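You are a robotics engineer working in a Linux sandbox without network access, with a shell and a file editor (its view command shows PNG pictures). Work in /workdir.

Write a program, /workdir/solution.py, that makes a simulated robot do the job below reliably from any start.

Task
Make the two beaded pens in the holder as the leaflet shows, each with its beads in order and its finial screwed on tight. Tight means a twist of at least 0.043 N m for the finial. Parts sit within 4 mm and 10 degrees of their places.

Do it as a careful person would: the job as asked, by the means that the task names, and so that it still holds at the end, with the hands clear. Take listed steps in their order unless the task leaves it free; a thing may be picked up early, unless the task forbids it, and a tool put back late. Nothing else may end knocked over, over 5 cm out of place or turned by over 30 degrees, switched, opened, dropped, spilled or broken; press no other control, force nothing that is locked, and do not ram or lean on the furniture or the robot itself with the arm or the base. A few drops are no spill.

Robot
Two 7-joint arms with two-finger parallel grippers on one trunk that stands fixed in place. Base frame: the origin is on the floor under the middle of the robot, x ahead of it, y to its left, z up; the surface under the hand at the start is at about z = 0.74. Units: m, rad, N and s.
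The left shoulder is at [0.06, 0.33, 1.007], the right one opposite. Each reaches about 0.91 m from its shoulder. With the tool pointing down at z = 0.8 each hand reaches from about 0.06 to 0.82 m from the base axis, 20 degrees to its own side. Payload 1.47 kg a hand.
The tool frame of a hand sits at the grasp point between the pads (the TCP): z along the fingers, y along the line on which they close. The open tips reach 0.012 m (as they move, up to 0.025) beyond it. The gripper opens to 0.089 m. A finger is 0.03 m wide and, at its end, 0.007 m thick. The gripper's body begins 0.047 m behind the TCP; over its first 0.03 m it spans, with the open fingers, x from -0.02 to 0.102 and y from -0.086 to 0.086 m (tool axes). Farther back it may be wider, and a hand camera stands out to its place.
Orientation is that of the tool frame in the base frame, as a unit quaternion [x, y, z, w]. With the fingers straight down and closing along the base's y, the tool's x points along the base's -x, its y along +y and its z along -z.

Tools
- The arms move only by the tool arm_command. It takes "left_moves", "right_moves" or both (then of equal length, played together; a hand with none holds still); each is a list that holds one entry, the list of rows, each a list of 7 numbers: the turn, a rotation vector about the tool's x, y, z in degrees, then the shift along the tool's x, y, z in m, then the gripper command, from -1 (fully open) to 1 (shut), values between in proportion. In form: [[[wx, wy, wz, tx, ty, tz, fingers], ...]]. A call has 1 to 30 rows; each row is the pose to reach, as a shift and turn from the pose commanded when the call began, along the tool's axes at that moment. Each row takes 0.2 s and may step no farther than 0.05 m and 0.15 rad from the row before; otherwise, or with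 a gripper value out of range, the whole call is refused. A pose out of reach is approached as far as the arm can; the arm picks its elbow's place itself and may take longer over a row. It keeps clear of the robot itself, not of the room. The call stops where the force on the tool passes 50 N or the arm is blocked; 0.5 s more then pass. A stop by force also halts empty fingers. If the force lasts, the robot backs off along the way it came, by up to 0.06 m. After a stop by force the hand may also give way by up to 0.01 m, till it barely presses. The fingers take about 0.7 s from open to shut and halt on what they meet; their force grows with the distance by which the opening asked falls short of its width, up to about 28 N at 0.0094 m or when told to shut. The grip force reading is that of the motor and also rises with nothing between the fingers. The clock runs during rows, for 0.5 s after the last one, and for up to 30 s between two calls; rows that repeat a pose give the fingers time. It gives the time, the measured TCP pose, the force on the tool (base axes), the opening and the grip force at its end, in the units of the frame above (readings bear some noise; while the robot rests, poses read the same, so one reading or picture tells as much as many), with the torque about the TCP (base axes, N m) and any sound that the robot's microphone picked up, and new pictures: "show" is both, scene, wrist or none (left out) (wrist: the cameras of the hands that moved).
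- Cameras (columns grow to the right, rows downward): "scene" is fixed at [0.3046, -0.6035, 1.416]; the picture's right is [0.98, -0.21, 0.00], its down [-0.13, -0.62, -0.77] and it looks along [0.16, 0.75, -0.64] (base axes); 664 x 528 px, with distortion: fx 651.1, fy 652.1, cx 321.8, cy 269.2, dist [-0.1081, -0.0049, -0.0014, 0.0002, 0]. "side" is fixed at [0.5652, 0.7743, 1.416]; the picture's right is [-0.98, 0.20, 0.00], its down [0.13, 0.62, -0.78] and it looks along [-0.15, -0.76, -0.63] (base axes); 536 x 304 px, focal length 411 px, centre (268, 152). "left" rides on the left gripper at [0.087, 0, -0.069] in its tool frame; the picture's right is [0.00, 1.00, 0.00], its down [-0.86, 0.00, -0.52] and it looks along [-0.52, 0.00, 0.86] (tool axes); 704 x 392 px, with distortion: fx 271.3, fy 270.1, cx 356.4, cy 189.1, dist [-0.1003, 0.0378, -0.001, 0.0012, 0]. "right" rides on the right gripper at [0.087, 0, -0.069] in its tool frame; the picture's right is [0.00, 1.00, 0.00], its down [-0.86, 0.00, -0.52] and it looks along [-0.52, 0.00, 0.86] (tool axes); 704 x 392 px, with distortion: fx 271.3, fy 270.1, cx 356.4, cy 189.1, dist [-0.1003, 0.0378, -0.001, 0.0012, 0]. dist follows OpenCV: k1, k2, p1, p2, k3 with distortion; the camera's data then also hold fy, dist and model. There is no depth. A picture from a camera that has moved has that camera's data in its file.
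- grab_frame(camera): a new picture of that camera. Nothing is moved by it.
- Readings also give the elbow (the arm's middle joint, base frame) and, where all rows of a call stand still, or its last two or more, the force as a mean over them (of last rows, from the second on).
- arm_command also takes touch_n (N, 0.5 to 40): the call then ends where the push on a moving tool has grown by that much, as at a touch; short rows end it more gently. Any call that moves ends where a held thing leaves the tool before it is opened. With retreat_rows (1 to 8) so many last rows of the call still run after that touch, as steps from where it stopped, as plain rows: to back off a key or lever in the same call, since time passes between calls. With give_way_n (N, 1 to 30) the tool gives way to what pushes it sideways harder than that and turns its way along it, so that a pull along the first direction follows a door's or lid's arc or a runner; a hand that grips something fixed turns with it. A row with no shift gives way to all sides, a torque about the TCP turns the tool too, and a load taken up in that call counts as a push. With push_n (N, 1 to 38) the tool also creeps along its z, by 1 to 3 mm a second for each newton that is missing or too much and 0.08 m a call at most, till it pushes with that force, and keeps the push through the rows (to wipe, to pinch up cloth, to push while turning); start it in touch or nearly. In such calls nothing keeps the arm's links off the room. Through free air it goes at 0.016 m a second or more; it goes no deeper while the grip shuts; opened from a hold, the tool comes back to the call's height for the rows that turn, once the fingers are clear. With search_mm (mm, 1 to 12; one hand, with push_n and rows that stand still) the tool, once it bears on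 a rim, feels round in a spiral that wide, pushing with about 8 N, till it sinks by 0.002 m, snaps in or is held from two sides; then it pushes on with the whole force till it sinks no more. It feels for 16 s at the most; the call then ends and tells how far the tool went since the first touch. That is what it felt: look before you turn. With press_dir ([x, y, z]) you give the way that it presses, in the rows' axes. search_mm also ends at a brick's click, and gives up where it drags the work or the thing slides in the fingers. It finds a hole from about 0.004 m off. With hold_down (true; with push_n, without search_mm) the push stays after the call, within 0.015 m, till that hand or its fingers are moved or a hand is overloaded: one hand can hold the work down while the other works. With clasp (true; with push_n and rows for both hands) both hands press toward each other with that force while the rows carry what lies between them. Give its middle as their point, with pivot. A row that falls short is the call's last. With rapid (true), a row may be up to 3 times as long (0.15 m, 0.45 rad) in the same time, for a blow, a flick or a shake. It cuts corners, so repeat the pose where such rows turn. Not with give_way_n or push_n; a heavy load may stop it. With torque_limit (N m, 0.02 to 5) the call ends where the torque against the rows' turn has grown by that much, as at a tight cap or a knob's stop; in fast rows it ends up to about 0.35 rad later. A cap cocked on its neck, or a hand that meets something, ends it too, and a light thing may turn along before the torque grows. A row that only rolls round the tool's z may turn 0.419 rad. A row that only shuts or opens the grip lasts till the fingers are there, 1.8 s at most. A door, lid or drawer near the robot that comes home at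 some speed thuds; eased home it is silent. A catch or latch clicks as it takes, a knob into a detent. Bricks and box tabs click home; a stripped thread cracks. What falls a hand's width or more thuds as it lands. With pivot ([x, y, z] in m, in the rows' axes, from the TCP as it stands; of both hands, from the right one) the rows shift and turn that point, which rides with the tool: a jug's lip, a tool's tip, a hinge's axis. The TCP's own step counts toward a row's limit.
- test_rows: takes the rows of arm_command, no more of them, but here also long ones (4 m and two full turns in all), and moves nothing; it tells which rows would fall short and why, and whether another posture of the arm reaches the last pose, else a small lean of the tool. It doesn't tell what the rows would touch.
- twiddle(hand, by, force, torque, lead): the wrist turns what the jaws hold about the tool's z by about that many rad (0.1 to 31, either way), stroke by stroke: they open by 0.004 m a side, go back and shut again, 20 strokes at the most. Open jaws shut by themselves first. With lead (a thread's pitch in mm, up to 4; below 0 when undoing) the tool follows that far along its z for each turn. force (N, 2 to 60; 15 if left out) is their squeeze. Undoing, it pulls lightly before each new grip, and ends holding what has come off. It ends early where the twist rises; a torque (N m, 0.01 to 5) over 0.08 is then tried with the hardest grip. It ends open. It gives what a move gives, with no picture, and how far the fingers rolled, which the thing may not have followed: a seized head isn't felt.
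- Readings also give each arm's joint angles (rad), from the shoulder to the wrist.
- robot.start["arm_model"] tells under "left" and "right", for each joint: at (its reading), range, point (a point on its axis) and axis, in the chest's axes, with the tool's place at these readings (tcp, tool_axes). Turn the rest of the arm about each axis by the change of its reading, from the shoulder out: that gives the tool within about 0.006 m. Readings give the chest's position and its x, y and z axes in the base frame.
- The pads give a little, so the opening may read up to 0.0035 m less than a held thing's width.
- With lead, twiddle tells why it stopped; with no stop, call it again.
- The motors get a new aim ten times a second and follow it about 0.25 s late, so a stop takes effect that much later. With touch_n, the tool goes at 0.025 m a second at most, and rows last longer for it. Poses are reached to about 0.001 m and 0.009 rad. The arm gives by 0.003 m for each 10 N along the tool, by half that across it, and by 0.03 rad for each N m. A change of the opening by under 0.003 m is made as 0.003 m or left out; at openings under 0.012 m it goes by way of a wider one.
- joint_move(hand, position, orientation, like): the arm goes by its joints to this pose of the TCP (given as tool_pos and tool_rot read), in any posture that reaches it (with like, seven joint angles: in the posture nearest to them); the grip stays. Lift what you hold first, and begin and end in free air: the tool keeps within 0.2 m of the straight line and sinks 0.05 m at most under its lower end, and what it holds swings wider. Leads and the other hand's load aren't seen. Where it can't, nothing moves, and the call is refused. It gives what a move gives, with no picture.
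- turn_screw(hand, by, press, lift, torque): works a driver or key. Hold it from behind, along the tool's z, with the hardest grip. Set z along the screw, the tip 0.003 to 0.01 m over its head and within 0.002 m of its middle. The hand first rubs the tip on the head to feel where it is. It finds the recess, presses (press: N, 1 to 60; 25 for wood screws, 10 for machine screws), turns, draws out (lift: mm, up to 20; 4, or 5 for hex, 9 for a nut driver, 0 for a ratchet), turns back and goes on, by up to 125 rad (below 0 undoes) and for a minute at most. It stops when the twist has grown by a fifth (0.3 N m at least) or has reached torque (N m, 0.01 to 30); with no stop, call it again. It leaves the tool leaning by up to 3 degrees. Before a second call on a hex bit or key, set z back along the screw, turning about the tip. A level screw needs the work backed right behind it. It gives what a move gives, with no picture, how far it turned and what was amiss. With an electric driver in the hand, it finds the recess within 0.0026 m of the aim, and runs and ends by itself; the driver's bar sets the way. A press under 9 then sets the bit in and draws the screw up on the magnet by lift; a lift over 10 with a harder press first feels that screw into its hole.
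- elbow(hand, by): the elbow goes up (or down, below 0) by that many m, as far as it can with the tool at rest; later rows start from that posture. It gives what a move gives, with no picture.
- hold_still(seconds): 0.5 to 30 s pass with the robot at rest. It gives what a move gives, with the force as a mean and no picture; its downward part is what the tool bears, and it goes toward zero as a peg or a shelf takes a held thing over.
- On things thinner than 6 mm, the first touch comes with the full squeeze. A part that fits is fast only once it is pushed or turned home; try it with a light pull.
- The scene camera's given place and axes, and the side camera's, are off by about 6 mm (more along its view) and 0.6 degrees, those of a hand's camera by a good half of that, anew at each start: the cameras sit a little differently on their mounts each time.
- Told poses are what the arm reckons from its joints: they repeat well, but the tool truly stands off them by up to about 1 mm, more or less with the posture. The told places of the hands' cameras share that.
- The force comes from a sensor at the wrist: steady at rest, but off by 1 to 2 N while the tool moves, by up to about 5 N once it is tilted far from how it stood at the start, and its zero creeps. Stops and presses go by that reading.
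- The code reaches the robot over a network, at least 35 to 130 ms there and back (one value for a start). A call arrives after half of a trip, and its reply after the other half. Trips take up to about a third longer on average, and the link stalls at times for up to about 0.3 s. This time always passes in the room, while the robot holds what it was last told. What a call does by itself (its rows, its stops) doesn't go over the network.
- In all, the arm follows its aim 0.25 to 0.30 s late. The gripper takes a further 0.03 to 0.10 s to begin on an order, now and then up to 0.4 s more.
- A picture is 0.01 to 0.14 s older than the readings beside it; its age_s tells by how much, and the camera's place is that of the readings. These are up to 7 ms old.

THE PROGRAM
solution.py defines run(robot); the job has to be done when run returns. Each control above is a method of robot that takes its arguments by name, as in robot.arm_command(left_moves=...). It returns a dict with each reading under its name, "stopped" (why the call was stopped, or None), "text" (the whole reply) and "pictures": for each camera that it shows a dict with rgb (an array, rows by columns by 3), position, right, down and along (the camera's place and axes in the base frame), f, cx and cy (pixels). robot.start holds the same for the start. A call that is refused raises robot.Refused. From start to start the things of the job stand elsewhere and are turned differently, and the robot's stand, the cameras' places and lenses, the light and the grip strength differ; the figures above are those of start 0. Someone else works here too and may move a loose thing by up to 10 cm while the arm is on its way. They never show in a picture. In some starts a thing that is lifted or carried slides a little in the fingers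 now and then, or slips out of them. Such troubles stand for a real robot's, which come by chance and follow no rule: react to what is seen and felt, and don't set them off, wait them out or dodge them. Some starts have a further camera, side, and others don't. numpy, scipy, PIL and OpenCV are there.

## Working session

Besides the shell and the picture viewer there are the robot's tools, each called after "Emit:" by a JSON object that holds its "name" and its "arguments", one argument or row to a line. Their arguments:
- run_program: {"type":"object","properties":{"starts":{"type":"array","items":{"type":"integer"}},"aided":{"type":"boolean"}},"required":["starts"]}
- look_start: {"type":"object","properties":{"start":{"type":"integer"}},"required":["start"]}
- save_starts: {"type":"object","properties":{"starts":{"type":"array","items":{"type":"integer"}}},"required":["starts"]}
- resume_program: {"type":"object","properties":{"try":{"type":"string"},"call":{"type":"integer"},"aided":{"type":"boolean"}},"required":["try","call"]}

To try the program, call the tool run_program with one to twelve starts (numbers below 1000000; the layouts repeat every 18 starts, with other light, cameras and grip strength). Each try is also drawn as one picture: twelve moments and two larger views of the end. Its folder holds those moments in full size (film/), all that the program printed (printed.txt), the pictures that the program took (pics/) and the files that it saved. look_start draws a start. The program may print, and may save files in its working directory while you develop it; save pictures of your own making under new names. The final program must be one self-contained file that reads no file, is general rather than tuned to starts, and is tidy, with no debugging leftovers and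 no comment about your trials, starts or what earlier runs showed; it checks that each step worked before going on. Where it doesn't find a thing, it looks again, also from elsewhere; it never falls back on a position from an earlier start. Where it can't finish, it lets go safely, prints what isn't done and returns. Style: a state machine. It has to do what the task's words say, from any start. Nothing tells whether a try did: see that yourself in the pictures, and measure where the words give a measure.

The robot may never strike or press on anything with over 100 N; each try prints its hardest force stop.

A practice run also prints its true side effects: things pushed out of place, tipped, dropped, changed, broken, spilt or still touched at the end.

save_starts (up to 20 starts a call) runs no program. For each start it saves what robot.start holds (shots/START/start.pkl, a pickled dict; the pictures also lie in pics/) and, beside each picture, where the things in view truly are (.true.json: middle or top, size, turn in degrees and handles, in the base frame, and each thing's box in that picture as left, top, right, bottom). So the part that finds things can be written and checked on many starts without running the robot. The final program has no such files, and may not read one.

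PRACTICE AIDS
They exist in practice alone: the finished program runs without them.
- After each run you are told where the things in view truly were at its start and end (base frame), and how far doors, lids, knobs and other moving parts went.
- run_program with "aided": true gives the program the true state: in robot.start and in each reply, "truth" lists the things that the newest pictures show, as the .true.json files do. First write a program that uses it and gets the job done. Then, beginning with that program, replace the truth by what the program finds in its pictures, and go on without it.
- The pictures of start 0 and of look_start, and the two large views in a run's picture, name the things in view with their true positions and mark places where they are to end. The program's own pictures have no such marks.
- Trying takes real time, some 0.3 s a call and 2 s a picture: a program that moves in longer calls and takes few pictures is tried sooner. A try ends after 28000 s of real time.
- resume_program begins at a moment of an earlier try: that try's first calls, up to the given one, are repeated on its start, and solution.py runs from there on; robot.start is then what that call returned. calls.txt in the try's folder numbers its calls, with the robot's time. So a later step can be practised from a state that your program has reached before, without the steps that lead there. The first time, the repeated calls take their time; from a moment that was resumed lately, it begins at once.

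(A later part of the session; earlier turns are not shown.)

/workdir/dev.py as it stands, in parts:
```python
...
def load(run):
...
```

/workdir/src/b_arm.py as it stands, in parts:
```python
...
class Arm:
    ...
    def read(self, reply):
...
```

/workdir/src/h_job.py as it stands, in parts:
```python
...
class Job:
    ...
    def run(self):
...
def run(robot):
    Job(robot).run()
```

Emit:
{"name": "run_program", "arguments": {
  "starts": [139,140,141,142,143,144,145,146,147,148,149,150]
}}

```text
start 139: the program ran to its end; ended at 984 s after 398 calls; force stops 0; side effects: none; picture: runs/045_start139/film.png
truly, at the start (base frame, m): pink pen barrel middle [0.632, 0.058, 0.745], turned -121.0 degrees; red round bead middle [0.695, -0.063, 0.747], turned 156.0 degrees; white disc bead middle [0.681, -0.332, 0.744], turned -24.0 degrees; orange hexagon bead middle [0.522, 0.004, 0.747], turned -44.0 degrees; pink disc bead middle [0.783, -0.351, 0.744], turned 47.0 degrees; yellow cube bead middle [0.465, -0.282, 0.747], turned 100.0 degrees; teal pen barrel middle [0.536, -0.329, 0.745], turned 102.0 degrees; green cube bead middle [0.682, 0.19, 0.747], turned -59.0 degrees; black disc bead middle [0.709, -0.22, 0.744], turned -134.0 degrees; blue round bead middle [0.619, 0.152, 0.747], turned 68.0 degrees; teal disc bead middle [0.713, -0.433, 0.744], turned 54.0 degrees; purple hexagon bead middle [0.424, -0.157, 0.747], turned 95.0 degrees; finial middle [0.587, -0.289, 0.748], turned -127.0 degrees; finial middle [0.626, -0.076, 0.748], turned -22.0 degrees
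truly, at the end (base frame, m): pink pen barrel middle [0.575, -0.11, 0.82], turned -90.0 degrees; red round bead middle [0.576, -0.111, 0.835], turned 88.0 degrees; white disc bead middle [0.576, -0.111, 0.846], turned -20.0 degrees; orange hexagon bead middle [0.575, -0.111, 0.857], turned -90.0 degrees; pink disc bead middle [0.576, -0.111, 0.869], turned 52.0 degrees; yellow cube bead middle [0.576, -0.111, 0.88], turned -176.0 degrees; teal pen barrel middle [0.575, -0.19, 0.82], turned 87.0 degrees; green cube bead middle [0.575, -0.191, 0.835], turned -93.0 degrees; black disc bead middle [0.575, -0.19, 0.846], turned -154.0 degrees; blue round bead middle [0.575, -0.19, 0.857], turned 17.0 degrees; teal disc bead middle [0.575, -0.19, 0.868], turned 67.0 degrees; purple hexagon bead middle [0.576, -0.19, 0.879], turned 87.0 degrees; finial middle [0.576, -0.111, 0.895], turned -171.0 degrees; finial middle [0.575, -0.19, 0.895], turned -55.0 degrees
Both pens are made.

start 140: the program ran to its end; ended at 866 s after 352 calls; force stops 0; side effects: none; picture: runs/045_start140/film.png
truly, at the start (base frame, m): pink pen barrel middle [0.471, 0.254, 0.745], turned -91.0 degrees; red round bead middle [0.637, 0.265, 0.747], turned -83.0 degrees; white disc bead middle [0.453, 0.099, 0.744], turned -177.0 degrees; orange hexagon bead middle [0.585, -0.028, 0.747], turned 138.0 degrees; pink disc bead middle [0.336, 0.048, 0.744], turned 128.0 degrees; yellow cube bead middle [0.628, -0.029, 0.747], turned 37.0 degrees; teal pen barrel middle [0.489, -0.095, 0.745], turned 121.0 degrees; green cube bead middle [0.568, 0.231, 0.747], turned -133.0 degrees; black disc bead middle [0.622, 0.026, 0.744], turned -149.0 degrees; blue round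 bead middle [0.647, -0.155, 0.747], turned 78.0 degrees; teal disc bead middle [0.599, -0.147, 0.744], turned -24.0 degrees; purple hexagon bead middle [0.574, 0.314, 0.747], turned 19.0 degrees; finial middle [0.582, 0.052, 0.748], turned -151.0 degrees; finial middle [0.532, 0.173, 0.748], turned -147.0 degrees
truly, at the end (base frame, m): pink pen barrel middle [0.525, 0.09, 0.82], turned -3.0 degrees; red round bead middle [0.525, 0.09, 0.835], turned -128.0 degrees; white disc bead middle [0.525, 0.089, 0.846], turned 49.0 degrees; orange hexagon bead middle [0.525, 0.089, 0.857], turned 87.0 degrees; pink disc bead middle [0.525, 0.09, 0.869], turned 64.0 degrees; yellow cube bead middle [0.525, 0.089, 0.88], turned -3.0 degrees; teal pen barrel middle [0.525, 0.01, 0.82], turned -3.0 degrees; green cube bead middle [0.524, 0.01, 0.835], turned 177.0 degrees; black disc bead middle [0.524, 0.01, 0.846], turned -125.0 degrees; blue round bead middle [0.524, 0.011, 0.857], turned 48.0 degrees; teal disc bead middle [0.524, 0.011, 0.868], turned -43.0 degrees; purple hexagon bead middle [0.524, 0.011, 0.879], turned 27.0 degrees; finial middle [0.525, 0.09, 0.895], turned 156.0 degrees; finial middle [0.525, 0.011, 0.895], turned -89.0 degrees
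Both pens are made.

start 141: the program ran to its end; ended at 895 s after 370 calls; force stops 0; side effects: none; picture: runs/045_start141/film.png
truly, at the start (base frame, m): pink pen barrel middle [0.571, 0.22, 0.745], turned -65.0 degrees; red round bead middle [0.317, 0.1, 0.747], turned -179.0 degrees; white disc bead middle [0.432, 0.046, 0.744], turned -93.0 degrees; orange hexagon bead middle [0.672, 0.055, 0.747], turned 177.0 degrees; pink disc bead middle [0.674, -0.204, 0.744], turned -92.0 degrees; yellow cube bead middle [0.337, -0.267, 0.747], turned -108.0 degrees; teal pen barrel middle [0.355, -0.133, 0.745], turned 102.0 degrees; green cube bead middle [0.691, 0.198, 0.747], turned -146.0 degrees; black disc bead middle [0.619, -0.247, 0.744], turned 153.0 degrees; blue round bead middle [0.651, 0.257, 0.747], turned 82.0 degrees; teal disc bead middle [0.591, -0.02, 0.744], turned 129.0 degrees; purple hexagon bead middle [0.31, 0.136, 0.747], turned 25.0 degrees; finial middle [0.569, 0.104, 0.748], turned -64.0 degrees; finial middle [0.438, -0.081, 0.748], turned 119.0 degrees
truly, at the end (base frame, m): pink pen barrel middle [0.525, 0.04, 0.82], turned -3.0 degrees; red round bead middle [0.526, 0.04, 0.835], turned -107.0 degrees; white disc bead middle [0.526, 0.04, 0.846], turned -143.0 degrees; orange hexagon bead middle [0.525, 0.039, 0.857], turned -95.0 degrees; pink disc bead middle [0.525, 0.04, 0.869], turned -113.0 degrees; yellow cube bead middle [0.525, 0.04, 0.88], turned -94.0 degrees; teal pen barrel middle [0.525, -0.04, 0.82], turned -2.0 degrees; green cube bead middle [0.525, -0.04, 0.835], turned 180.0 degrees; black disc bead middle [0.525, -0.04, 0.846], turned 137.0 degrees; blue round bead middle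 [0.525, -0.04, 0.857], turned 67.0 degrees; teal disc bead middle [0.525, -0.04, 0.868], turned 163.0 degrees; purple hexagon bead middle [0.525, -0.04, 0.879], turned -28.0 degrees; finial middle [0.526, -0.04, 0.895], turned 21.0 degrees; finial middle [0.525, 0.04, 0.895], turned 159.0 degrees
chrome finial (left pen), pick: the fingers stand at 0.0 mm
Both pens are made.

start 142: the program ran to its end; ended at 936 s after 392 calls; force stops 0; side effects: none; picture: runs/045_start142/film.png
truly, at the start (base frame, m): pink pen barrel middle [0.472, 0.104, 0.745], turned -73.0 degrees; red round bead middle [0.474, 0.002, 0.747], turned 102.0 degrees; white disc bead middle [0.401, -0.159, 0.744], turned -51.0 degrees; orange hexagon bead middle [0.588, 0.04, 0.747], turned 69.0 degrees; pink disc bead middle [0.525, -0.282, 0.744], turned 99.0 degrees; yellow cube bead middle [0.414, -0.242, 0.747], turned 140.0 degrees; teal pen barrel middle [0.531, -0.387, 0.745], turned 85.0 degrees; green cube bead middle [0.593, -0.075, 0.747], turned 5.0 degrees; black disc bead middle [0.459, -0.188, 0.744], turned 67.0 degrees; blue round bead middle [0.652, -0.147, 0.747], turned -12.0 degrees; teal disc bead middle [0.682, -0.073, 0.744], turned -39.0 degrees; purple hexagon bead middle [0.685, 0.186, 0.747], turned -112.0 degrees; finial middle [0.383, -0.027, 0.748], turned 118.0 degrees; finial middle [0.602, -0.356, 0.748], turned -144.0 degrees
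truly, at the end (base frame, m): pink pen barrel middle [0.525, -0.11, 0.82], turned -1.0 degrees; red round bead middle [0.526, -0.109, 0.835], turned 53.0 degrees; white disc bead middle [0.526, -0.109, 0.846], turned -88.0 degrees; orange hexagon bead middle [0.526, -0.109, 0.857], turned 30.0 degrees; pink disc bead middle [0.526, -0.109, 0.869], turned 54.0 degrees; yellow cube bead middle [0.526, -0.109, 0.88], turned 90.0 degrees; teal pen barrel middle [0.525, -0.19, 0.82], turned -2.0 degrees; green cube bead middle [0.526, -0.191, 0.835], turned -2.0 degrees; black disc bead middle [0.526, -0.191, 0.846], turned 64.0 degrees; blue round bead middle [0.526, -0.191, 0.857], turned -58.0 degrees; teal disc bead middle [0.526, -0.191, 0.868], turned 157.0 degrees; purple hexagon bead middle [0.526, -0.191, 0.879], turned -149.0 degrees; finial middle [0.526, -0.19, 0.895], turned 70.0 degrees; finial middle [0.526, -0.109, 0.895], turned -146.0 degrees
Both pens are made.

start 143: the program ran to its end; ended at 980 s after 394 calls; force stops 0; side effects: none; picture: runs/045_start143/film.png
truly, at the start (base frame, m): pink pen barrel middle [0.634, 0.212, 0.745], turned -84.0 degrees; red round bead middle [0.557, 0.138, 0.747], turned -94.0 degrees; white disc bead middle [0.633, -0.267, 0.744], turned 114.0 degrees; orange hexagon bead middle [0.679, 0.158, 0.747], turned -91.0 degrees; pink disc bead middle [0.522, -0.075, 0.744], turned 78.0 degrees; yellow cube bead middle [0.748, -0.401, 0.747], turned -93.0 degrees; teal pen barrel middle [0.55, -0.214, 0.745], turned 78.0 degrees; green cube bead middle [0.433, 0.169, 0.747], turned -76.0 degrees; black disc bead middle [0.562, 0.06, 0.744], turned 106.0 degrees; blue round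 bead middle [0.456, 0.006, 0.747], turned 81.0 degrees; teal disc bead middle [0.746, -0.217, 0.744], turned -11.0 degrees; purple hexagon bead middle [0.751, -0.054, 0.747], turned -157.0 degrees; finial middle [0.751, 0.096, 0.748], turned 78.0 degrees; finial middle [0.613, -0.176, 0.748], turned -91.0 degrees
truly, at the end (base frame, m): pink pen barrel middle [0.625, 0.041, 0.82], turned -90.0 degrees; red round bead middle [0.625, 0.04, 0.835], turned -81.0 degrees; white disc bead middle [0.625, 0.042, 0.846], turned 121.0 degrees; orange hexagon bead middle [0.625, 0.042, 0.857], turned -83.0 degrees; pink disc bead middle [0.625, 0.042, 0.869], turned 25.0 degrees; yellow cube bead middle [0.626, 0.043, 0.88], turned 0.0 degrees; teal pen barrel middle [0.625, -0.04, 0.82], turned 87.0 degrees; green cube bead middle [0.625, -0.04, 0.835], turned -93.0 degrees; black disc bead middle [0.625, -0.04, 0.846], turned 148.0 degrees; blue round bead middle [0.625, -0.04, 0.857], turned 34.0 degrees; teal disc bead middle [0.625, -0.04, 0.868], turned 31.0 degrees; purple hexagon bead middle [0.625, -0.04, 0.879], turned -92.0 degrees; finial middle [0.625, -0.04, 0.895], turned 91.0 degrees; finial middle [0.626, 0.042, 0.895], turned -177.0 degrees
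Both pens are made.

start 144: the program ran to its end; ended at 850 s after 338 calls; force stops 0; side effects: none; picture: runs/045_start144/film.png
truly, at the start (base frame, m): pink pen barrel middle [0.42, 0.194, 0.745], turned -129.0 degrees; red round bead middle [0.463, 0.089, 0.747], turned 17.0 degrees; white disc bead middle [0.617, -0.054, 0.744], turned 9.0 degrees; orange hexagon bead middle [0.476, 0.327, 0.747], turned -93.0 degrees; pink disc bead middle [0.424, -0.124, 0.744], turned 143.0 degrees; yellow cube bead middle [0.696, -0.148, 0.747], turned 20.0 degrees; teal pen barrel middle [0.533, -0.096, 0.745], turned 65.0 degrees; green cube bead middle [0.427, 0.01, 0.747], turned 23.0 degrees; black disc bead middle [0.62, -0.012, 0.744], turned 34.0 degrees; blue round bead middle [0.546, 0.196, 0.747], turned 90.0 degrees; teal disc bead middle [0.361, 0.082, 0.744], turned -134.0 degrees; purple hexagon bead middle [0.377, 0.036, 0.747], turned -165.0 degrees; finial middle [0.5, 0.188, 0.748], turned 13.0 degrees; finial middle [0.658, -0.033, 0.748], turned -125.0 degrees; leaflet middle [0.802, 0.167, 0.873], turned -85.0 degrees
truly, at the end (base frame, m): pink pen barrel middle [0.525, 0.09, 0.82], turned -2.0 degrees; red round bead middle [0.524, 0.091, 0.835], turned 59.0 degrees; white disc bead middle [0.524, 0.09, 0.846], turned -20.0 degrees; orange hexagon bead middle [0.524, 0.091, 0.857], turned -91.0 degrees; pink disc bead middle [0.524, 0.091, 0.869], turned -175.0 degrees; yellow cube bead middle [0.524, 0.091, 0.88], turned 89.0 degrees; teal pen barrel middle [0.525, 0.01, 0.82], turned -3.0 degrees; green cube bead middle [0.524, 0.011, 0.835], turned 86.0 degrees; black disc bead middle [0.525, 0.011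, 0.846], turned 90.0 degrees; blue round bead middle [0.525, 0.011, 0.857], turned 118.0 degrees; teal disc bead middle [0.524, 0.011, 0.868], turned -92.0 degrees; purple hexagon bead middle [0.525, 0.011, 0.879], turned -152.0 degrees; finial middle [0.524, 0.091, 0.895], turned 40.0 degrees; finial middle [0.525, 0.011, 0.895], turned 172.0 degrees
Both pens are made.

start 145: the program ran to its end; ended at 896 s after 354 calls; force stops 0; side effects: none; picture: runs/045_start145/film.png
truly, at the start (base frame, m): pink pen barrel middle [0.584, 0.16, 0.745], turned -63.0 degrees; red round bead middle [0.694, -0.146, 0.747], turned -58.0 degrees; white disc bead middle [0.38, -0.005, 0.744], turned -42.0 degrees; orange hexagon bead middle [0.633, 0.052, 0.747], turned 42.0 degrees; pink disc bead middle [0.583, -0.167, 0.744], turned -121.0 degrees; yellow cube bead middle [0.476, -0.147, 0.747], turned 3.0 degrees; teal pen barrel middle [0.513, -0.246, 0.745], turned 109.0 degrees; green cube bead middle [0.469, 0.215, 0.747], turned -150.0 degrees; black disc bead middle [0.661, -0.057, 0.744], turned 127.0 degrees; blue round bead middle [0.681, 0.231, 0.747], turned 119.0 degrees; teal disc bead middle [0.617, -0.239, 0.744], turned -74.0 degrees; purple hexagon bead middle [0.464, 0.095, 0.747], turned 153.0 degrees; finial middle [0.517, 0.081, 0.748], turned -89.0 degrees; finial middle [0.585, -0.074, 0.748], turned -83.0 degrees; notepad middle [0.805, 0.47, 0.744], turned -84.0 degrees
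truly, at the end (base frame, m): pink pen barrel middle [0.525, -0.01, 0.82], turned -93.0 degrees; red round bead middle [0.526, -0.01, 0.835], turned 130.0 degrees; white disc bead middle [0.525, -0.01, 0.846], turned -93.0 degrees; orange hexagon bead middle [0.525, -0.01, 0.857], turned 85.0 degrees; pink disc bead middle [0.525, -0.01, 0.869], turned -131.0 degrees; yellow cube bead middle [0.526, -0.01, 0.88], turned 85.0 degrees; teal pen barrel middle [0.525, -0.09, 0.82], turned -3.0 degrees; green cube bead middle [0.525, -0.091, 0.835], turned 178.0 degrees; black disc bead middle [0.525, -0.09, 0.846], turned 63.0 degrees; blue round bead middle [0.525, -0.091, 0.857], turned 101.0 degrees; teal disc bead middle [0.525, -0.09, 0.868], turned -91.0 degrees; purple hexagon bead middle [0.525, -0.09, 0.879], turned 89.0 degrees; finial middle [0.525, -0.09, 0.895], turned -154.0 degrees; finial middle [0.525, -0.01, 0.895], turned -101.0 degrees
Both pens are made.

start 146: the program ran to its end; ended at 854 s after 331 calls; force stops 0; side effects: none; picture: runs/045_start146/film.png
truly, at the start (base frame, m): pink pen barrel middle [0.47, 0.107, 0.745], turned -93.0 degrees; red round bead middle [0.613, -0.146, 0.747], turned 24.0 degrees; white disc bead middle [0.525, 0.023, 0.744], turned -54.0 degrees; orange hexagon bead middle [0.529, 0.116, 0.747], turned -71.0 degrees; pink disc bead middle [0.462, -0.348, 0.744], turned 7.0 degrees; yellow cube bead middle [0.343, -0.048, 0.747], turned -28.0 degrees; teal pen barrel middle [0.598, -0.309, 0.745], turned 52.0 degrees; green cube bead middle [0.549, 0.163, 0.747], turned -121.0 degrees; black disc bead middle [0.652, -0.022, 0.744], turned 44.0 degrees; blue round bead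 middle [0.372, -0.194, 0.747], turned 32.0 degrees; teal disc bead middle [0.432, -0.145, 0.744], turned 119.0 degrees; purple hexagon bead middle [0.415, 0.013, 0.747], turned -104.0 degrees; finial middle [0.61, -0.216, 0.748], turned 126.0 degrees; finial middle [0.468, -0.021, 0.748], turned -140.0 degrees
truly, at the end (base frame, m): pink pen barrel middle [0.525, -0.06, 0.82], turned -4.0 degrees; red round bead middle [0.525, -0.059, 0.835], turned -23.0 degrees; white disc bead middle [0.524, -0.06, 0.846], turned -149.0 degrees; orange hexagon bead middle [0.525, -0.06, 0.857], turned -92.0 degrees; pink disc bead middle [0.525, -0.059, 0.869], turned 20.0 degrees; yellow cube bead middle [0.525, -0.06, 0.88], turned -2.0 degrees; teal pen barrel middle [0.525, -0.14, 0.82], turned -4.0 degrees; green cube bead middle [0.524, -0.139, 0.835], turned 175.0 degrees; black disc bead middle [0.525, -0.139, 0.846], turned -23.0 degrees; blue round bead middle [0.524, -0.14, 0.857], turned -2.0 degrees; teal disc bead middle [0.524, -0.14, 0.868], turned 158.0 degrees; purple hexagon bead middle [0.524, -0.14, 0.879], turned -156.0 degrees; finial middle [0.525, -0.06, 0.895], turned 107.0 degrees; finial middle [0.525, -0.14, 0.895], turned 171.0 degrees
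Both pens are made.

start 147: the program ran to its end; ended at 891 s after 338 calls; force stops 0; side effects: none; picture: runs/045_start147/film.png
truly, at the start (base frame, m): pink pen barrel middle [0.456, 0.124, 0.745], turned -93.0 degrees; red round bead middle [0.324, 0.049, 0.747], turned 179.0 degrees; white disc bead middle [0.398, -0.052, 0.744], turned -55.0 degrees; orange hexagon bead middle [0.614, 0.026, 0.747], turned 42.0 degrees; pink disc bead middle [0.571, -0.115, 0.744], turned -102.0 degrees; yellow cube bead middle [0.587, -0.207, 0.747], turned 26.0 degrees; teal pen barrel middle [0.42, -0.197, 0.745], turned 120.0 degrees; green cube bead middle [0.626, -0.047, 0.747], turned 126.0 degrees; black disc bead middle [0.573, 0.098, 0.744], turned 71.0 degrees; blue round bead middle [0.69, 0.015, 0.747], turned 122.0 degrees; teal disc bead middle [0.693, -0.036, 0.744], turned 15.0 degrees; purple hexagon bead middle [0.452, -0.041, 0.747], turned 76.0 degrees; finial middle [0.622, -0.092, 0.748], turned -101.0 degrees; finial middle [0.565, 0.047, 0.748], turned 99.0 degrees; leaflet middle [0.84, -0.123, 0.873], turned -87.0 degrees
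truly, at the end (base frame, m): pink pen barrel middle [0.525, -0.01, 0.82], turned -4.0 degrees; red round bead middle [0.524, -0.01, 0.835], turned 120.0 degrees; white disc bead middle [0.524, -0.01, 0.846], turned -17.0 degrees; orange hexagon bead middle [0.524, -0.01, 0.857], turned 26.0 degrees; pink disc bead middle [0.524, -0.01, 0.869], turned -122.0 degrees; yellow cube bead middle [0.524, -0.01, 0.88], turned 86.0 degrees; teal pen barrel middle [0.525, -0.09, 0.82], turned -4.0 degrees; green cube bead middle [0.525, -0.09, 0.835], turned 177.0 degrees; black disc bead middle [0.525, -0.09, 0.846], turned 95.0 degrees; blue round bead middle [0.525, -0.089, 0.857], turned -77.0 degrees; teal disc bead middle [0.525, -0.09, 0.868], turned -153.0 degrees; purple hexagon bead middle [0.526, -0.09, 0.879], turned -92.0 degrees; finial middle [0.525, -0.01, 0.895], turned -133.0 degrees; finial middle [0.525, -0.09, 0.895], turned -174.0 degrees
Both pens are made.

start 148: the program ran to its end; ended at 880 s after 344 calls; force stops 0; side effects: none; picture: runs/045_start148/film.png
truly, at the start (base frame, m): pink pen barrel middle [0.438, 0.105, 0.745], turned -104.0 degrees; red round bead middle [0.48, 0.215, 0.747], turned -177.0 degrees; white disc bead middle [0.532, -0.316, 0.744], turned -17.0 degrees; orange hexagon bead middle [0.595, 0.13, 0.747], turned 174.0 degrees; pink disc bead middle [0.784, -0.321, 0.744], turned -4.0 degrees; yellow cube bead middle [0.423, -0.167, 0.747], turned -120.0 degrees; teal pen barrel middle [0.6, -0.248, 0.745], turned 94.0 degrees; green cube bead middle [0.474, 0.001, 0.747], turned -125.0 degrees; black disc bead middle [0.533, -0.37, 0.744], turned 105.0 degrees; blue round bead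 middle [0.662, -0.203, 0.747], turned -137.0 degrees; teal disc bead middle [0.684, -0.123, 0.744], turned 81.0 degrees; purple hexagon bead middle [0.618, 0.2, 0.747], turned 128.0 degrees; finial middle [0.648, -0.096, 0.748], turned -5.0 degrees; finial middle [0.72, -0.053, 0.748], turned -144.0 degrees
truly, at the end (base frame, m): pink pen barrel middle [0.575, -0.01, 0.82], turned 86.0 degrees; red round bead middle [0.575, -0.009, 0.835], turned -166.0 degrees; white disc bead middle [0.575, -0.009, 0.846], turned -22.0 degrees; orange hexagon bead middle [0.575, -0.009, 0.857], turned -154.0 degrees; pink disc bead middle [0.575, -0.009, 0.869], turned -9.0 degrees; yellow cube bead middle [0.576, -0.009, 0.88], turned -93.0 degrees; teal pen barrel middle [0.575, -0.09, 0.82], turned -3.0 degrees; green cube bead middle [0.575, -0.089, 0.835], turned 177.0 degrees; black disc bead middle [0.574, -0.089, 0.846], turned 101.0 degrees; blue round bead middle [0.574, -0.09, 0.857], turned -157.0 degrees; teal disc bead middle [0.574, -0.089, 0.868], turned 81.0 degrees; purple hexagon bead middle [0.575, -0.089, 0.879], turned 148.0 degrees; finial middle [0.575, -0.01, 0.895], turned -38.0 degrees; finial middle [0.575, -0.09, 0.895], turned -176.0 degrees
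Both pens are made.

start 149: the program ran to its end; ended at 946 s after 422 calls; force stops 0; side effects: none; picture: runs/045_start149/film.png
truly, at the start (base frame, m): pink pen barrel middle [0.522, 0.253, 0.745], turned -86.0 degrees; red round bead middle [0.62, 0.246, 0.747], turned 6.0 degrees; white disc bead middle [0.558, 0.083, 0.744], turned 97.0 degrees; orange hexagon bead middle [0.448, 0.047, 0.747], turned 120.0 degrees; pink disc bead middle [0.569, -0.155, 0.744], turned 77.0 degrees; yellow cube bead middle [0.643, -0.225, 0.747], turned 115.0 degrees; teal pen barrel middle [0.504, -0.197, 0.745], turned 88.0 degrees; green cube bead middle [0.687, -0.001, 0.747], turned 146.0 degrees; black disc bead middle [0.423, -0.01, 0.744], turned -20.0 degrees; blue round bead middle [0.662, 0.374, 0.747], turned 127.0 degrees; teal disc bead middle [0.425, -0.128, 0.744], turned -83.0 degrees; purple hexagon bead middle [0.598, -0.057, 0.747], turned -32.0 degrees; finial middle [0.617, 0.382, 0.748], turned -94.0 degrees; finial middle [0.604, 0.204, 0.748], turned 129.0 degrees
truly, at the end (base frame, m): pink pen barrel middle [0.525, 0.09, 0.82], turned -3.0 degrees; red round bead middle [0.525, 0.09, 0.835], turned -45.0 degrees; white disc bead middle [0.525, 0.09, 0.846], turned 122.0 degrees; orange hexagon bead middle [0.525, 0.09, 0.857], turned -94.0 degrees; pink disc bead middle [0.525, 0.09, 0.869], turned 38.0 degrees; yellow cube bead middle [0.525, 0.09, 0.88], turned 176.0 degrees; teal pen barrel middle [0.525, 0.01, 0.82], turned -2.0 degrees; green cube bead middle [0.526, 0.01, 0.835], turned 89.0 degrees; black disc bead middle [0.526, 0.01, 0.846], turned 20.0 degrees; blue round bead middle [0.526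, 0.01, 0.857], turned 124.0 degrees; teal disc bead middle [0.526, 0.01, 0.868], turned -40.0 degrees; purple hexagon bead middle [0.526, 0.01, 0.879], turned -32.0 degrees; finial middle [0.525, 0.09, 0.895], turned -97.0 degrees; finial middle [0.526, 0.009, 0.895], turned 142.0 degrees
red round (left pen), thread: it does not go onto the rod
Both pens are made.

start 150: the program ran to its end; ended at 927 s after 363 calls; force stops 0; side effects: none; picture: runs/045_start150/film.png
truly, at the start (base frame, m): pink pen barrel middle [0.488, 0.082, 0.745], turned -97.0 degrees; red round bead middle [0.484, -0.043, 0.747], turned -14.0 degrees; white disc bead middle [0.499, -0.401, 0.744], turned 0.0 degrees; orange hexagon bead middle [0.316, 0.008, 0.747], turned -75.0 degrees; pink disc bead middle [0.394, -0.379, 0.744], turned 138.0 degrees; yellow cube bead middle [0.701, -0.171, 0.747], turned 168.0 degrees; teal pen barrel middle [0.606, -0.247, 0.745], turned 114.0 degrees; green cube bead middle [0.666, 0.04, 0.747], turned 50.0 degrees; black disc bead middle [0.392, -0.203, 0.744], turned 140.0 degrees; blue round bead middle [0.596, -0.045, 0.747], turned -57.0 degrees; teal disc bead middle [0.478, -0.444, 0.744], turned -16.0 degrees; purple hexagon bead middle [0.465, 0.21, 0.747], turned 66.0 degrees; finial middle [0.718, 0.016, 0.748], turned -1.0 degrees; finial middle [0.587, -0.148, 0.748], turned -83.0 degrees
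truly, at the end (base frame, m): pink pen barrel middle [0.526, -0.11, 0.82], turned 0.0 degrees; red round bead middle [0.526, -0.111, 0.835], turned 1.0 degrees; white disc bead middle [0.527, -0.111, 0.846], turned 11.0 degrees; orange hexagon bead middle [0.526, -0.111, 0.857], turned -151.0 degrees; yellow cube bead middle [0.527, -0.112, 0.88], turned 89.0 degrees; teal pen barrel middle [0.525, -0.19, 0.82], turned -2.0 degrees; green cube bead middle [0.524, -0.19, 0.835], turned 87.0 degrees; black disc bead middle [0.525, -0.191, 0.846], turned 122.0 degrees; blue round bead middle [0.525, -0.191, 0.857], turned -92.0 degrees; purple hexagon bead middle [0.525, -0.191, 0.879], turned 27.0 degrees; finial middle [0.526, -0.111, 0.895], turned -30.0 degrees; finial middle [0.525, -0.191, 0.895], turned -104.0 degrees
Both pens are made.
```

```bash
cd /workdir; python - <<'E'
import glob,json,re
for s in (141,149):
    d=f'runs/045_start{s}'
    L=open(d+'/calls.txt').read().split('\n')
    print(s,len(L)); 
    fs=sorted(glob.glob(d+'/pics/*.json'))
    for f in fs:
        j=json.load(open(f))
        n=int(f.split('/')[-1][:3])
        if (s==141 and 315<n<375) or (s==149 and 75<n<200): print(f.split('/')[-1][:-5],[round(x,3) for x in j['position']],end='; ')
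    print()
E
```

```text
141 371
316_right [0.585, 0.098, 1.007]; 318_right [0.547, 0.112, 0.945]; 323_left [0.571, 0.015, 0.882]; 330_left [0.612, -0.04, 1.009]; 334_left [0.558, -0.122, 0.991]; 336_left [0.557, -0.123, 1.004]; 349_left [0.497, -0.123, 1.011]; 351_left [0.432, -0.058, 0.946]; 353_left [0.513, -0.124, 0.883]; 360_left [0.415, -0.086, 0.946]; 362_left [0.318, -0.105, 0.945]; 363_left [0.318, -0.105, 0.946]; 366_left [0.241, -0.109, 0.859]; 368_left [0.295, -0.194, 0.858]; 370_left [0.396, -0.188, 0.858]; 372_left [0.442, -0.099, 0.858]; 374_left [0.388, -0.014, 0.858]; 
149 423
082_left [0.508, 0.238, 0.943]; 085_left [0.513, 0.382, 0.826]; 092_left [0.483, 0.09, 0.993]; 098_left [0.431, 0.09, 0.965]; 103_left [0.501, -0.145, 0.944]; 107_right [0.501, -0.327, 0.826]; 116_right [0.484, 0.009, 0.995]; 122_right [0.433, 0.008, 0.967]; 125_right [0.675, -0.022, 0.946]; 128_right [0.672, 0.082, 0.881]; 134_right [0.587, 0.069, 1.006]; 141_right [0.587, 0.069, 1.009]; 145_left [0.603, 0.261, 0.944]; 147_left [0.706, 0.224, 0.88]; 153_left [0.613, 0.09, 1.005]; 159_left [0.613, 0.089, 1.006]; 164_left [0.613, 0.091, 1.005]; 169_left [0.613, 0.09, 1.006]; 175_left [0.613, 0.09, 1.006]; 180_left [0.613, 0.091, 1.006]; 185_left [0.613, 0.089, 1.006]; 191_left [0.613, 0.091, 1.006]; 196_left [0.613, 0.09, 1.006]; 
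```

```bash
cd /workdir && cat > t81.py <<'E'
import sys,glob,cv2,numpy as np
def tile(run,n,box=(130,392,222,484),z=1.2):
    f=glob.glob(f'runs/{run}/pics/{n:03d}_*.png')[0]
    im=cv2.imread(f)[box[0]:box[1],box[2]:box[3]]
    im=cv2.resize(im,None,fx=z,fy=z,interpolation=cv2.INTER_CUBIC)
    cv2.putText(im,f'{run[-3:]}:{n}',(4,20),0,0.6,(0,0,255),2); return im
def sheet(t,c=4):
    while len(t)%c: t.append(t[0]*0)
    cv2.imwrite('tmp/a.png',np.vstack([np.hstack(t[i:i+c]) for i in range(0,len(t),c)]))
E
python - <<'E'
from t81 import *
import glob
ns=[int(f.split('/')[-1][:3]) for f in sorted(glob.glob('runs/045_start149/pics/*.png'))]
print([n for n in ns if 190<n<260])
later=[n for n in ns if n>196][:12]
sheet([tile('045_start141',n,(100,362,222,484)) for n in (316,318,323,330)]+[tile('045_start149',n,(150,300,281,431),262*1.2/150)[:314,:314] for n in (147,153,159,175,196)]+[tile('045_start149',n,(150,300,281,431),262*1.2/150)[:314,:314] for n in later[2:9]])
E
```

```text
[191, 196, 201, 207, 212, 224, 225, 229, 231, 233, 235, 237, 240, 246, 253, 257, 259]
```

View /workdir/tmp/a.png

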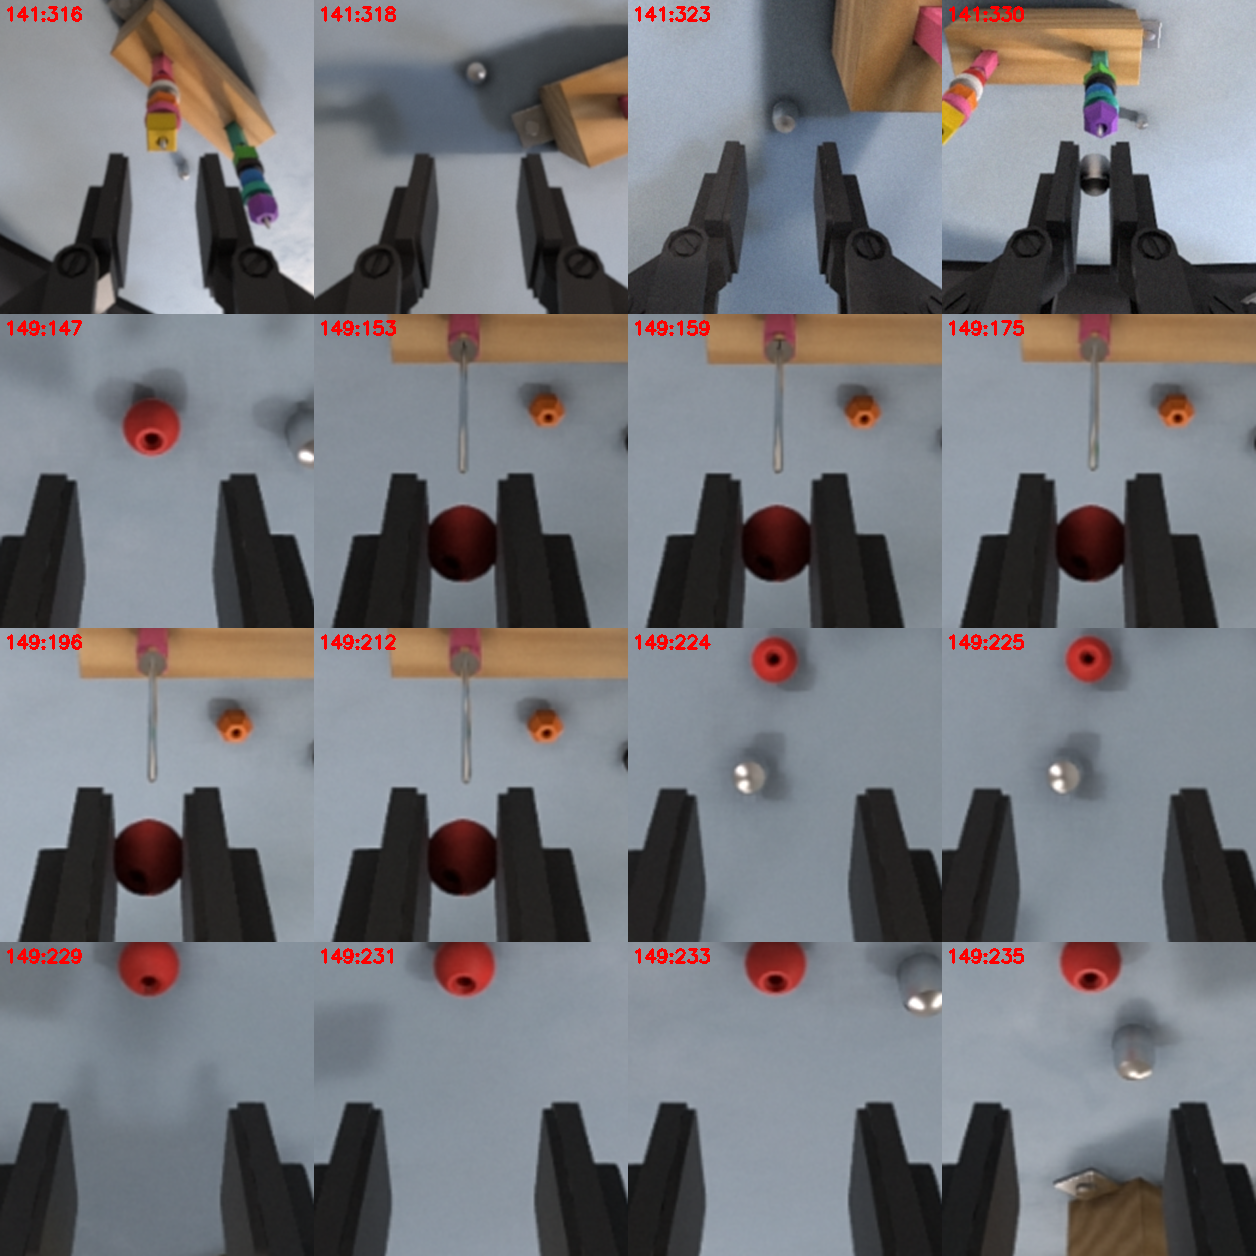

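```bash
cd /workdir && sed -n 325,345p runs/045_start141/calls.txt | tr '\n' ';'; python - <<'E'
from t81 import *
import glob
ns=[int(f.split('/')[-1][:3]) for f in sorted(glob.glob('runs/045_start141/pics/*.png'))]
m=[int(f.split('/')[-1][:3]) for f in sorted(glob.glob('runs/045_start150/pics/*.png'))]
print([n for n in ns if n>345])
sheet([tile('045_start141',n,(0,392,156,548),0.8) for n in [n for n in ns if n>350][:10]]+[tile('045_start150',n,(0,392,156,548),0.8) for n in (m[-6],m[-2])])
E
```

```text
325 689.7 s grab_frame;326 692.4 s arm_command;327 692.4 s grab_frame;328 695.0 s arm_command;329 695.1 s grab_frame;330 700.0 s arm_command;331 700.1 s grab_frame;332 701.9 s arm_command;333 704.1 s arm_command;334 705.1 s arm_command;335 706.1 s arm_command;336 708.9 s arm_command;337 708.9 s grab_frame;338 709.8 s arm_command;339 711.9 s arm_command;340 714.5 s arm_command;341 714.5 s grab_frame;342 716.0 s arm_command;343 716.0 s grab_frame;344 717.2 s arm_command;345 718.6 s arm_command;[349, 351, 353, 360, 362, 363, 366, 368, 370, 372, 374, 376, 382, 386, 388, 401, 403, 405, 407, 409, 411, 413, 415, 417]
```

View /workdir/tmp/a.png

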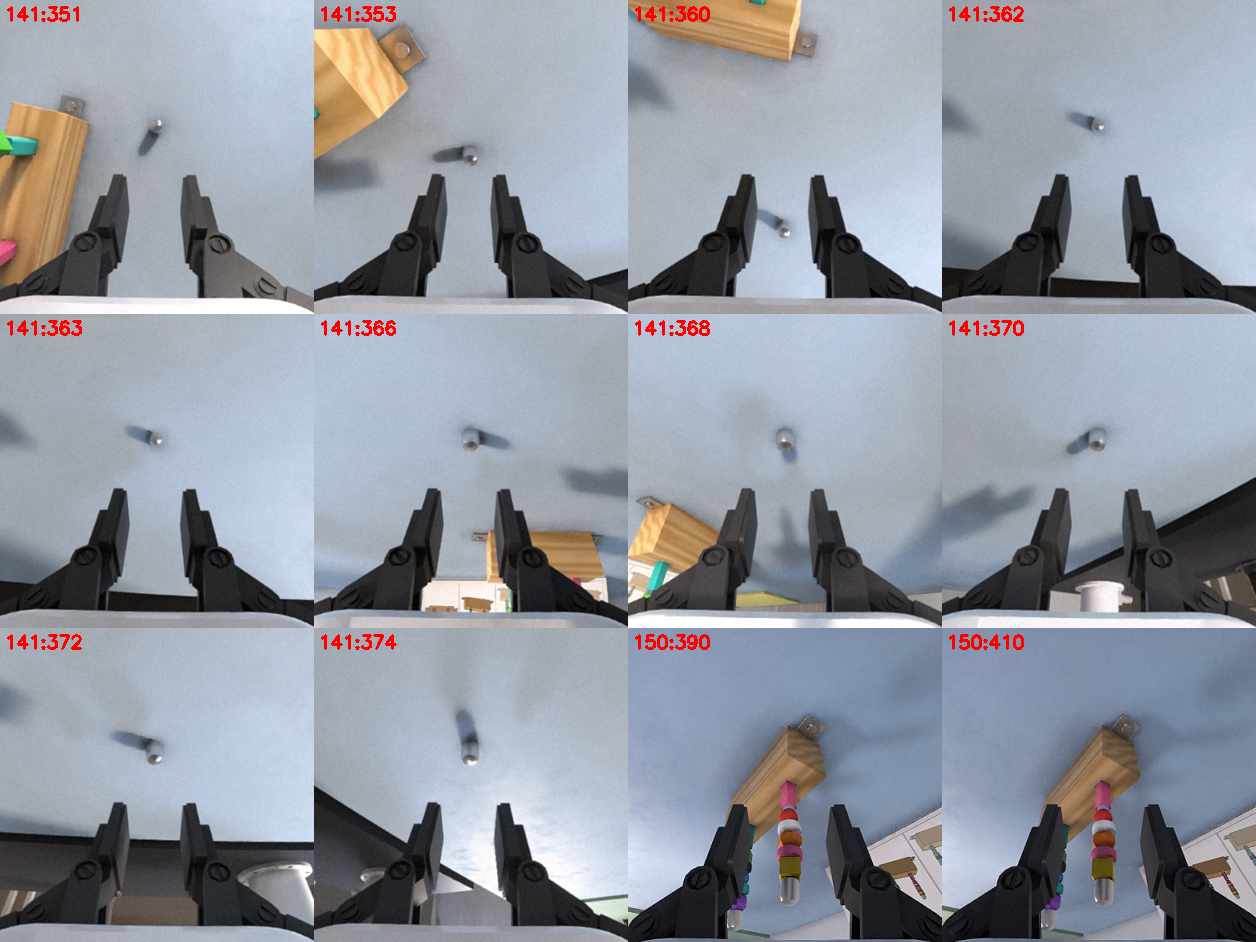

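```bash
cd /workdir && cat > t82.py <<'E'
import glob,pickle,numpy as np
rows=[]
for f in sorted(glob.glob('runs/0[234]*_start*/log.pkl')):
    try: L=pickle.load(open(f,'rb'))
    except Exception: continue
    for e in L:
        for t in e.get('truth') or []:
            c=np.array(t['centre'])
            if 0.832<c[2]<0.897 and ('bead' in t['name'] or t['name']=='finial'):
                nom={'red':.835,'white':.846,'orange':.857,'pink':.869,'yellow':.880,'green':.835,'black':.846,'blue':.857,'teal':.868,'purple':.879,'finial':.895}[t['name'].split()[0]]
                if abs(c[2]-nom)>0.0012: continue
                dx=(c[0]-0.025+0.025)%0.05-0.025; dy=(c[1]-0.04+0.025)%0.05-0.025
                if t['name'].split()[0] in('green','black','blue','teal','purple') or (t['name']=='finial' and abs(dy)>0.012): dy=(c[1]-0.01+0.025)%0.05-0.025
                if max(abs(dx),abs(dy))<0.008: rows.append((np.hypot(dx,dy)*1e3,dx*1e3,dy*1e3,t['name'],f.split('/')[1],e['tag'],t.get('tilt')))
rows.sort(reverse=True)
seen=set();n=0
for r in rows:
    if (r[4]) in seen: continue
    seen.add(r[4]); print([round(float(x),1) if isinstance(x,float) else x for x in r]); n+=1
    if n>14: break
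print(len(rows))
E
timeout 550 python t82.py
```

```text
[4.5, 2.0, -4.0, 'purple hexagon bead', '026_start70', 'start_finial', 2]
[4.2, -3.0, -3.0, 'yellow cube bead', '022_start27', 'start_finial', 2]
[4.2, -3.0, 3.0, 'yellow cube bead', '028_start78', 'start_finial', 1]
[4.2, -3.0, 3.0, 'yellow cube bead', '022_start33', 'start_finial', 2]
[4.1, -1.0, 4.0, 'teal disc bead', '026_start65', 'start_finial', 2]
[4.0, -0.0, -4.0, 'purple hexagon bead', '024_start60', 'start_finial', 2]
[3.6, -3.0, 2.0, 'yellow cube bead', '029_start100', 'start_finial', 2]
[3.6, -2.0, -3.0, 'yellow cube bead', '022_start35', 'start_finial', 1]
[3.6, -2.0, 3.0, 'yellow cube bead', '020_start24', 'start_finial', 1]
[3.6, -2.0, -3.0, 'yellow cube bead', '022_start32', 'start_finial', 2]
[3.6, -3.0, 2.0, 'yellow cube bead', '032_start114', 'start_finial', 2]
[3.6, -3.0, 2.0, 'yellow cube bead', '038_start109', 'start_finial', 2]
[3.6, -3.0, 2.0, 'yellow cube bead', '032_start109', 'start_finial', 2]
[3.6, -3.0, -2.0, 'yellow cube bead', '032_start111', 'start_finial', 1]
[3.6, -3.0, 2.0, 'yellow cube bead', '038_start122', 'start_finial', 1]
36480
```

```bash
cd /workdir && sed -i "s/    if (r\[4\]) in seen: continue/    if r[4] in seen or r[5]=='start_finial': continue/" t82.py && timeout 550 python t82.py
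```

```text
[3.2, 3.0, -1.0, 'teal disc bead', '029_start96', 'align', 1]
[2.8, -2.0, 2.0, 'yellow cube bead', '020_start26', 'verify', 1]
[2.8, -2.0, -2.0, 'yellow cube bead', '022_start27', 'verify', 1]
[2.8, -2.0, 2.0, 'yellow cube bead', '032_start107', 'align', 1]
[2.8, -2.0, -2.0, 'yellow cube bead', '022_start35', 'align', 1]
[2.8, -2.0, -2.0, 'teal disc bead', '043_start125', 'verify', 1]
[2.8, -2.0, 2.0, 'purple hexagon bead', '038_start109', 'verify', 1]
[2.8, -2.0, 2.0, 'yellow cube bead', '029_start100', 'verify', 1]
[2.8, -2.0, 2.0, 'teal disc bead', '026_start65', 'verify', 1]
[2.8, -2.0, 2.0, 'yellow cube bead', '032_start114', 'verify', 1]
[2.8, -2.0, 2.0, 'yellow cube bead', '028_start78', 'verify', 1]
[2.8, -2.0, 2.0, 'yellow cube bead', '020_start24', 'verify', 1]
[2.8, -2.0, -2.0, 'yellow cube bead', '029_start92', 'verify', 1]
[2.8, -2.0, -2.0, 'yellow cube bead', '028_start86', 'verify', 1]
[2.8, -2.0, -2.0, 'yellow cube bead', '028_start77', 'verify', 1]
36480
```

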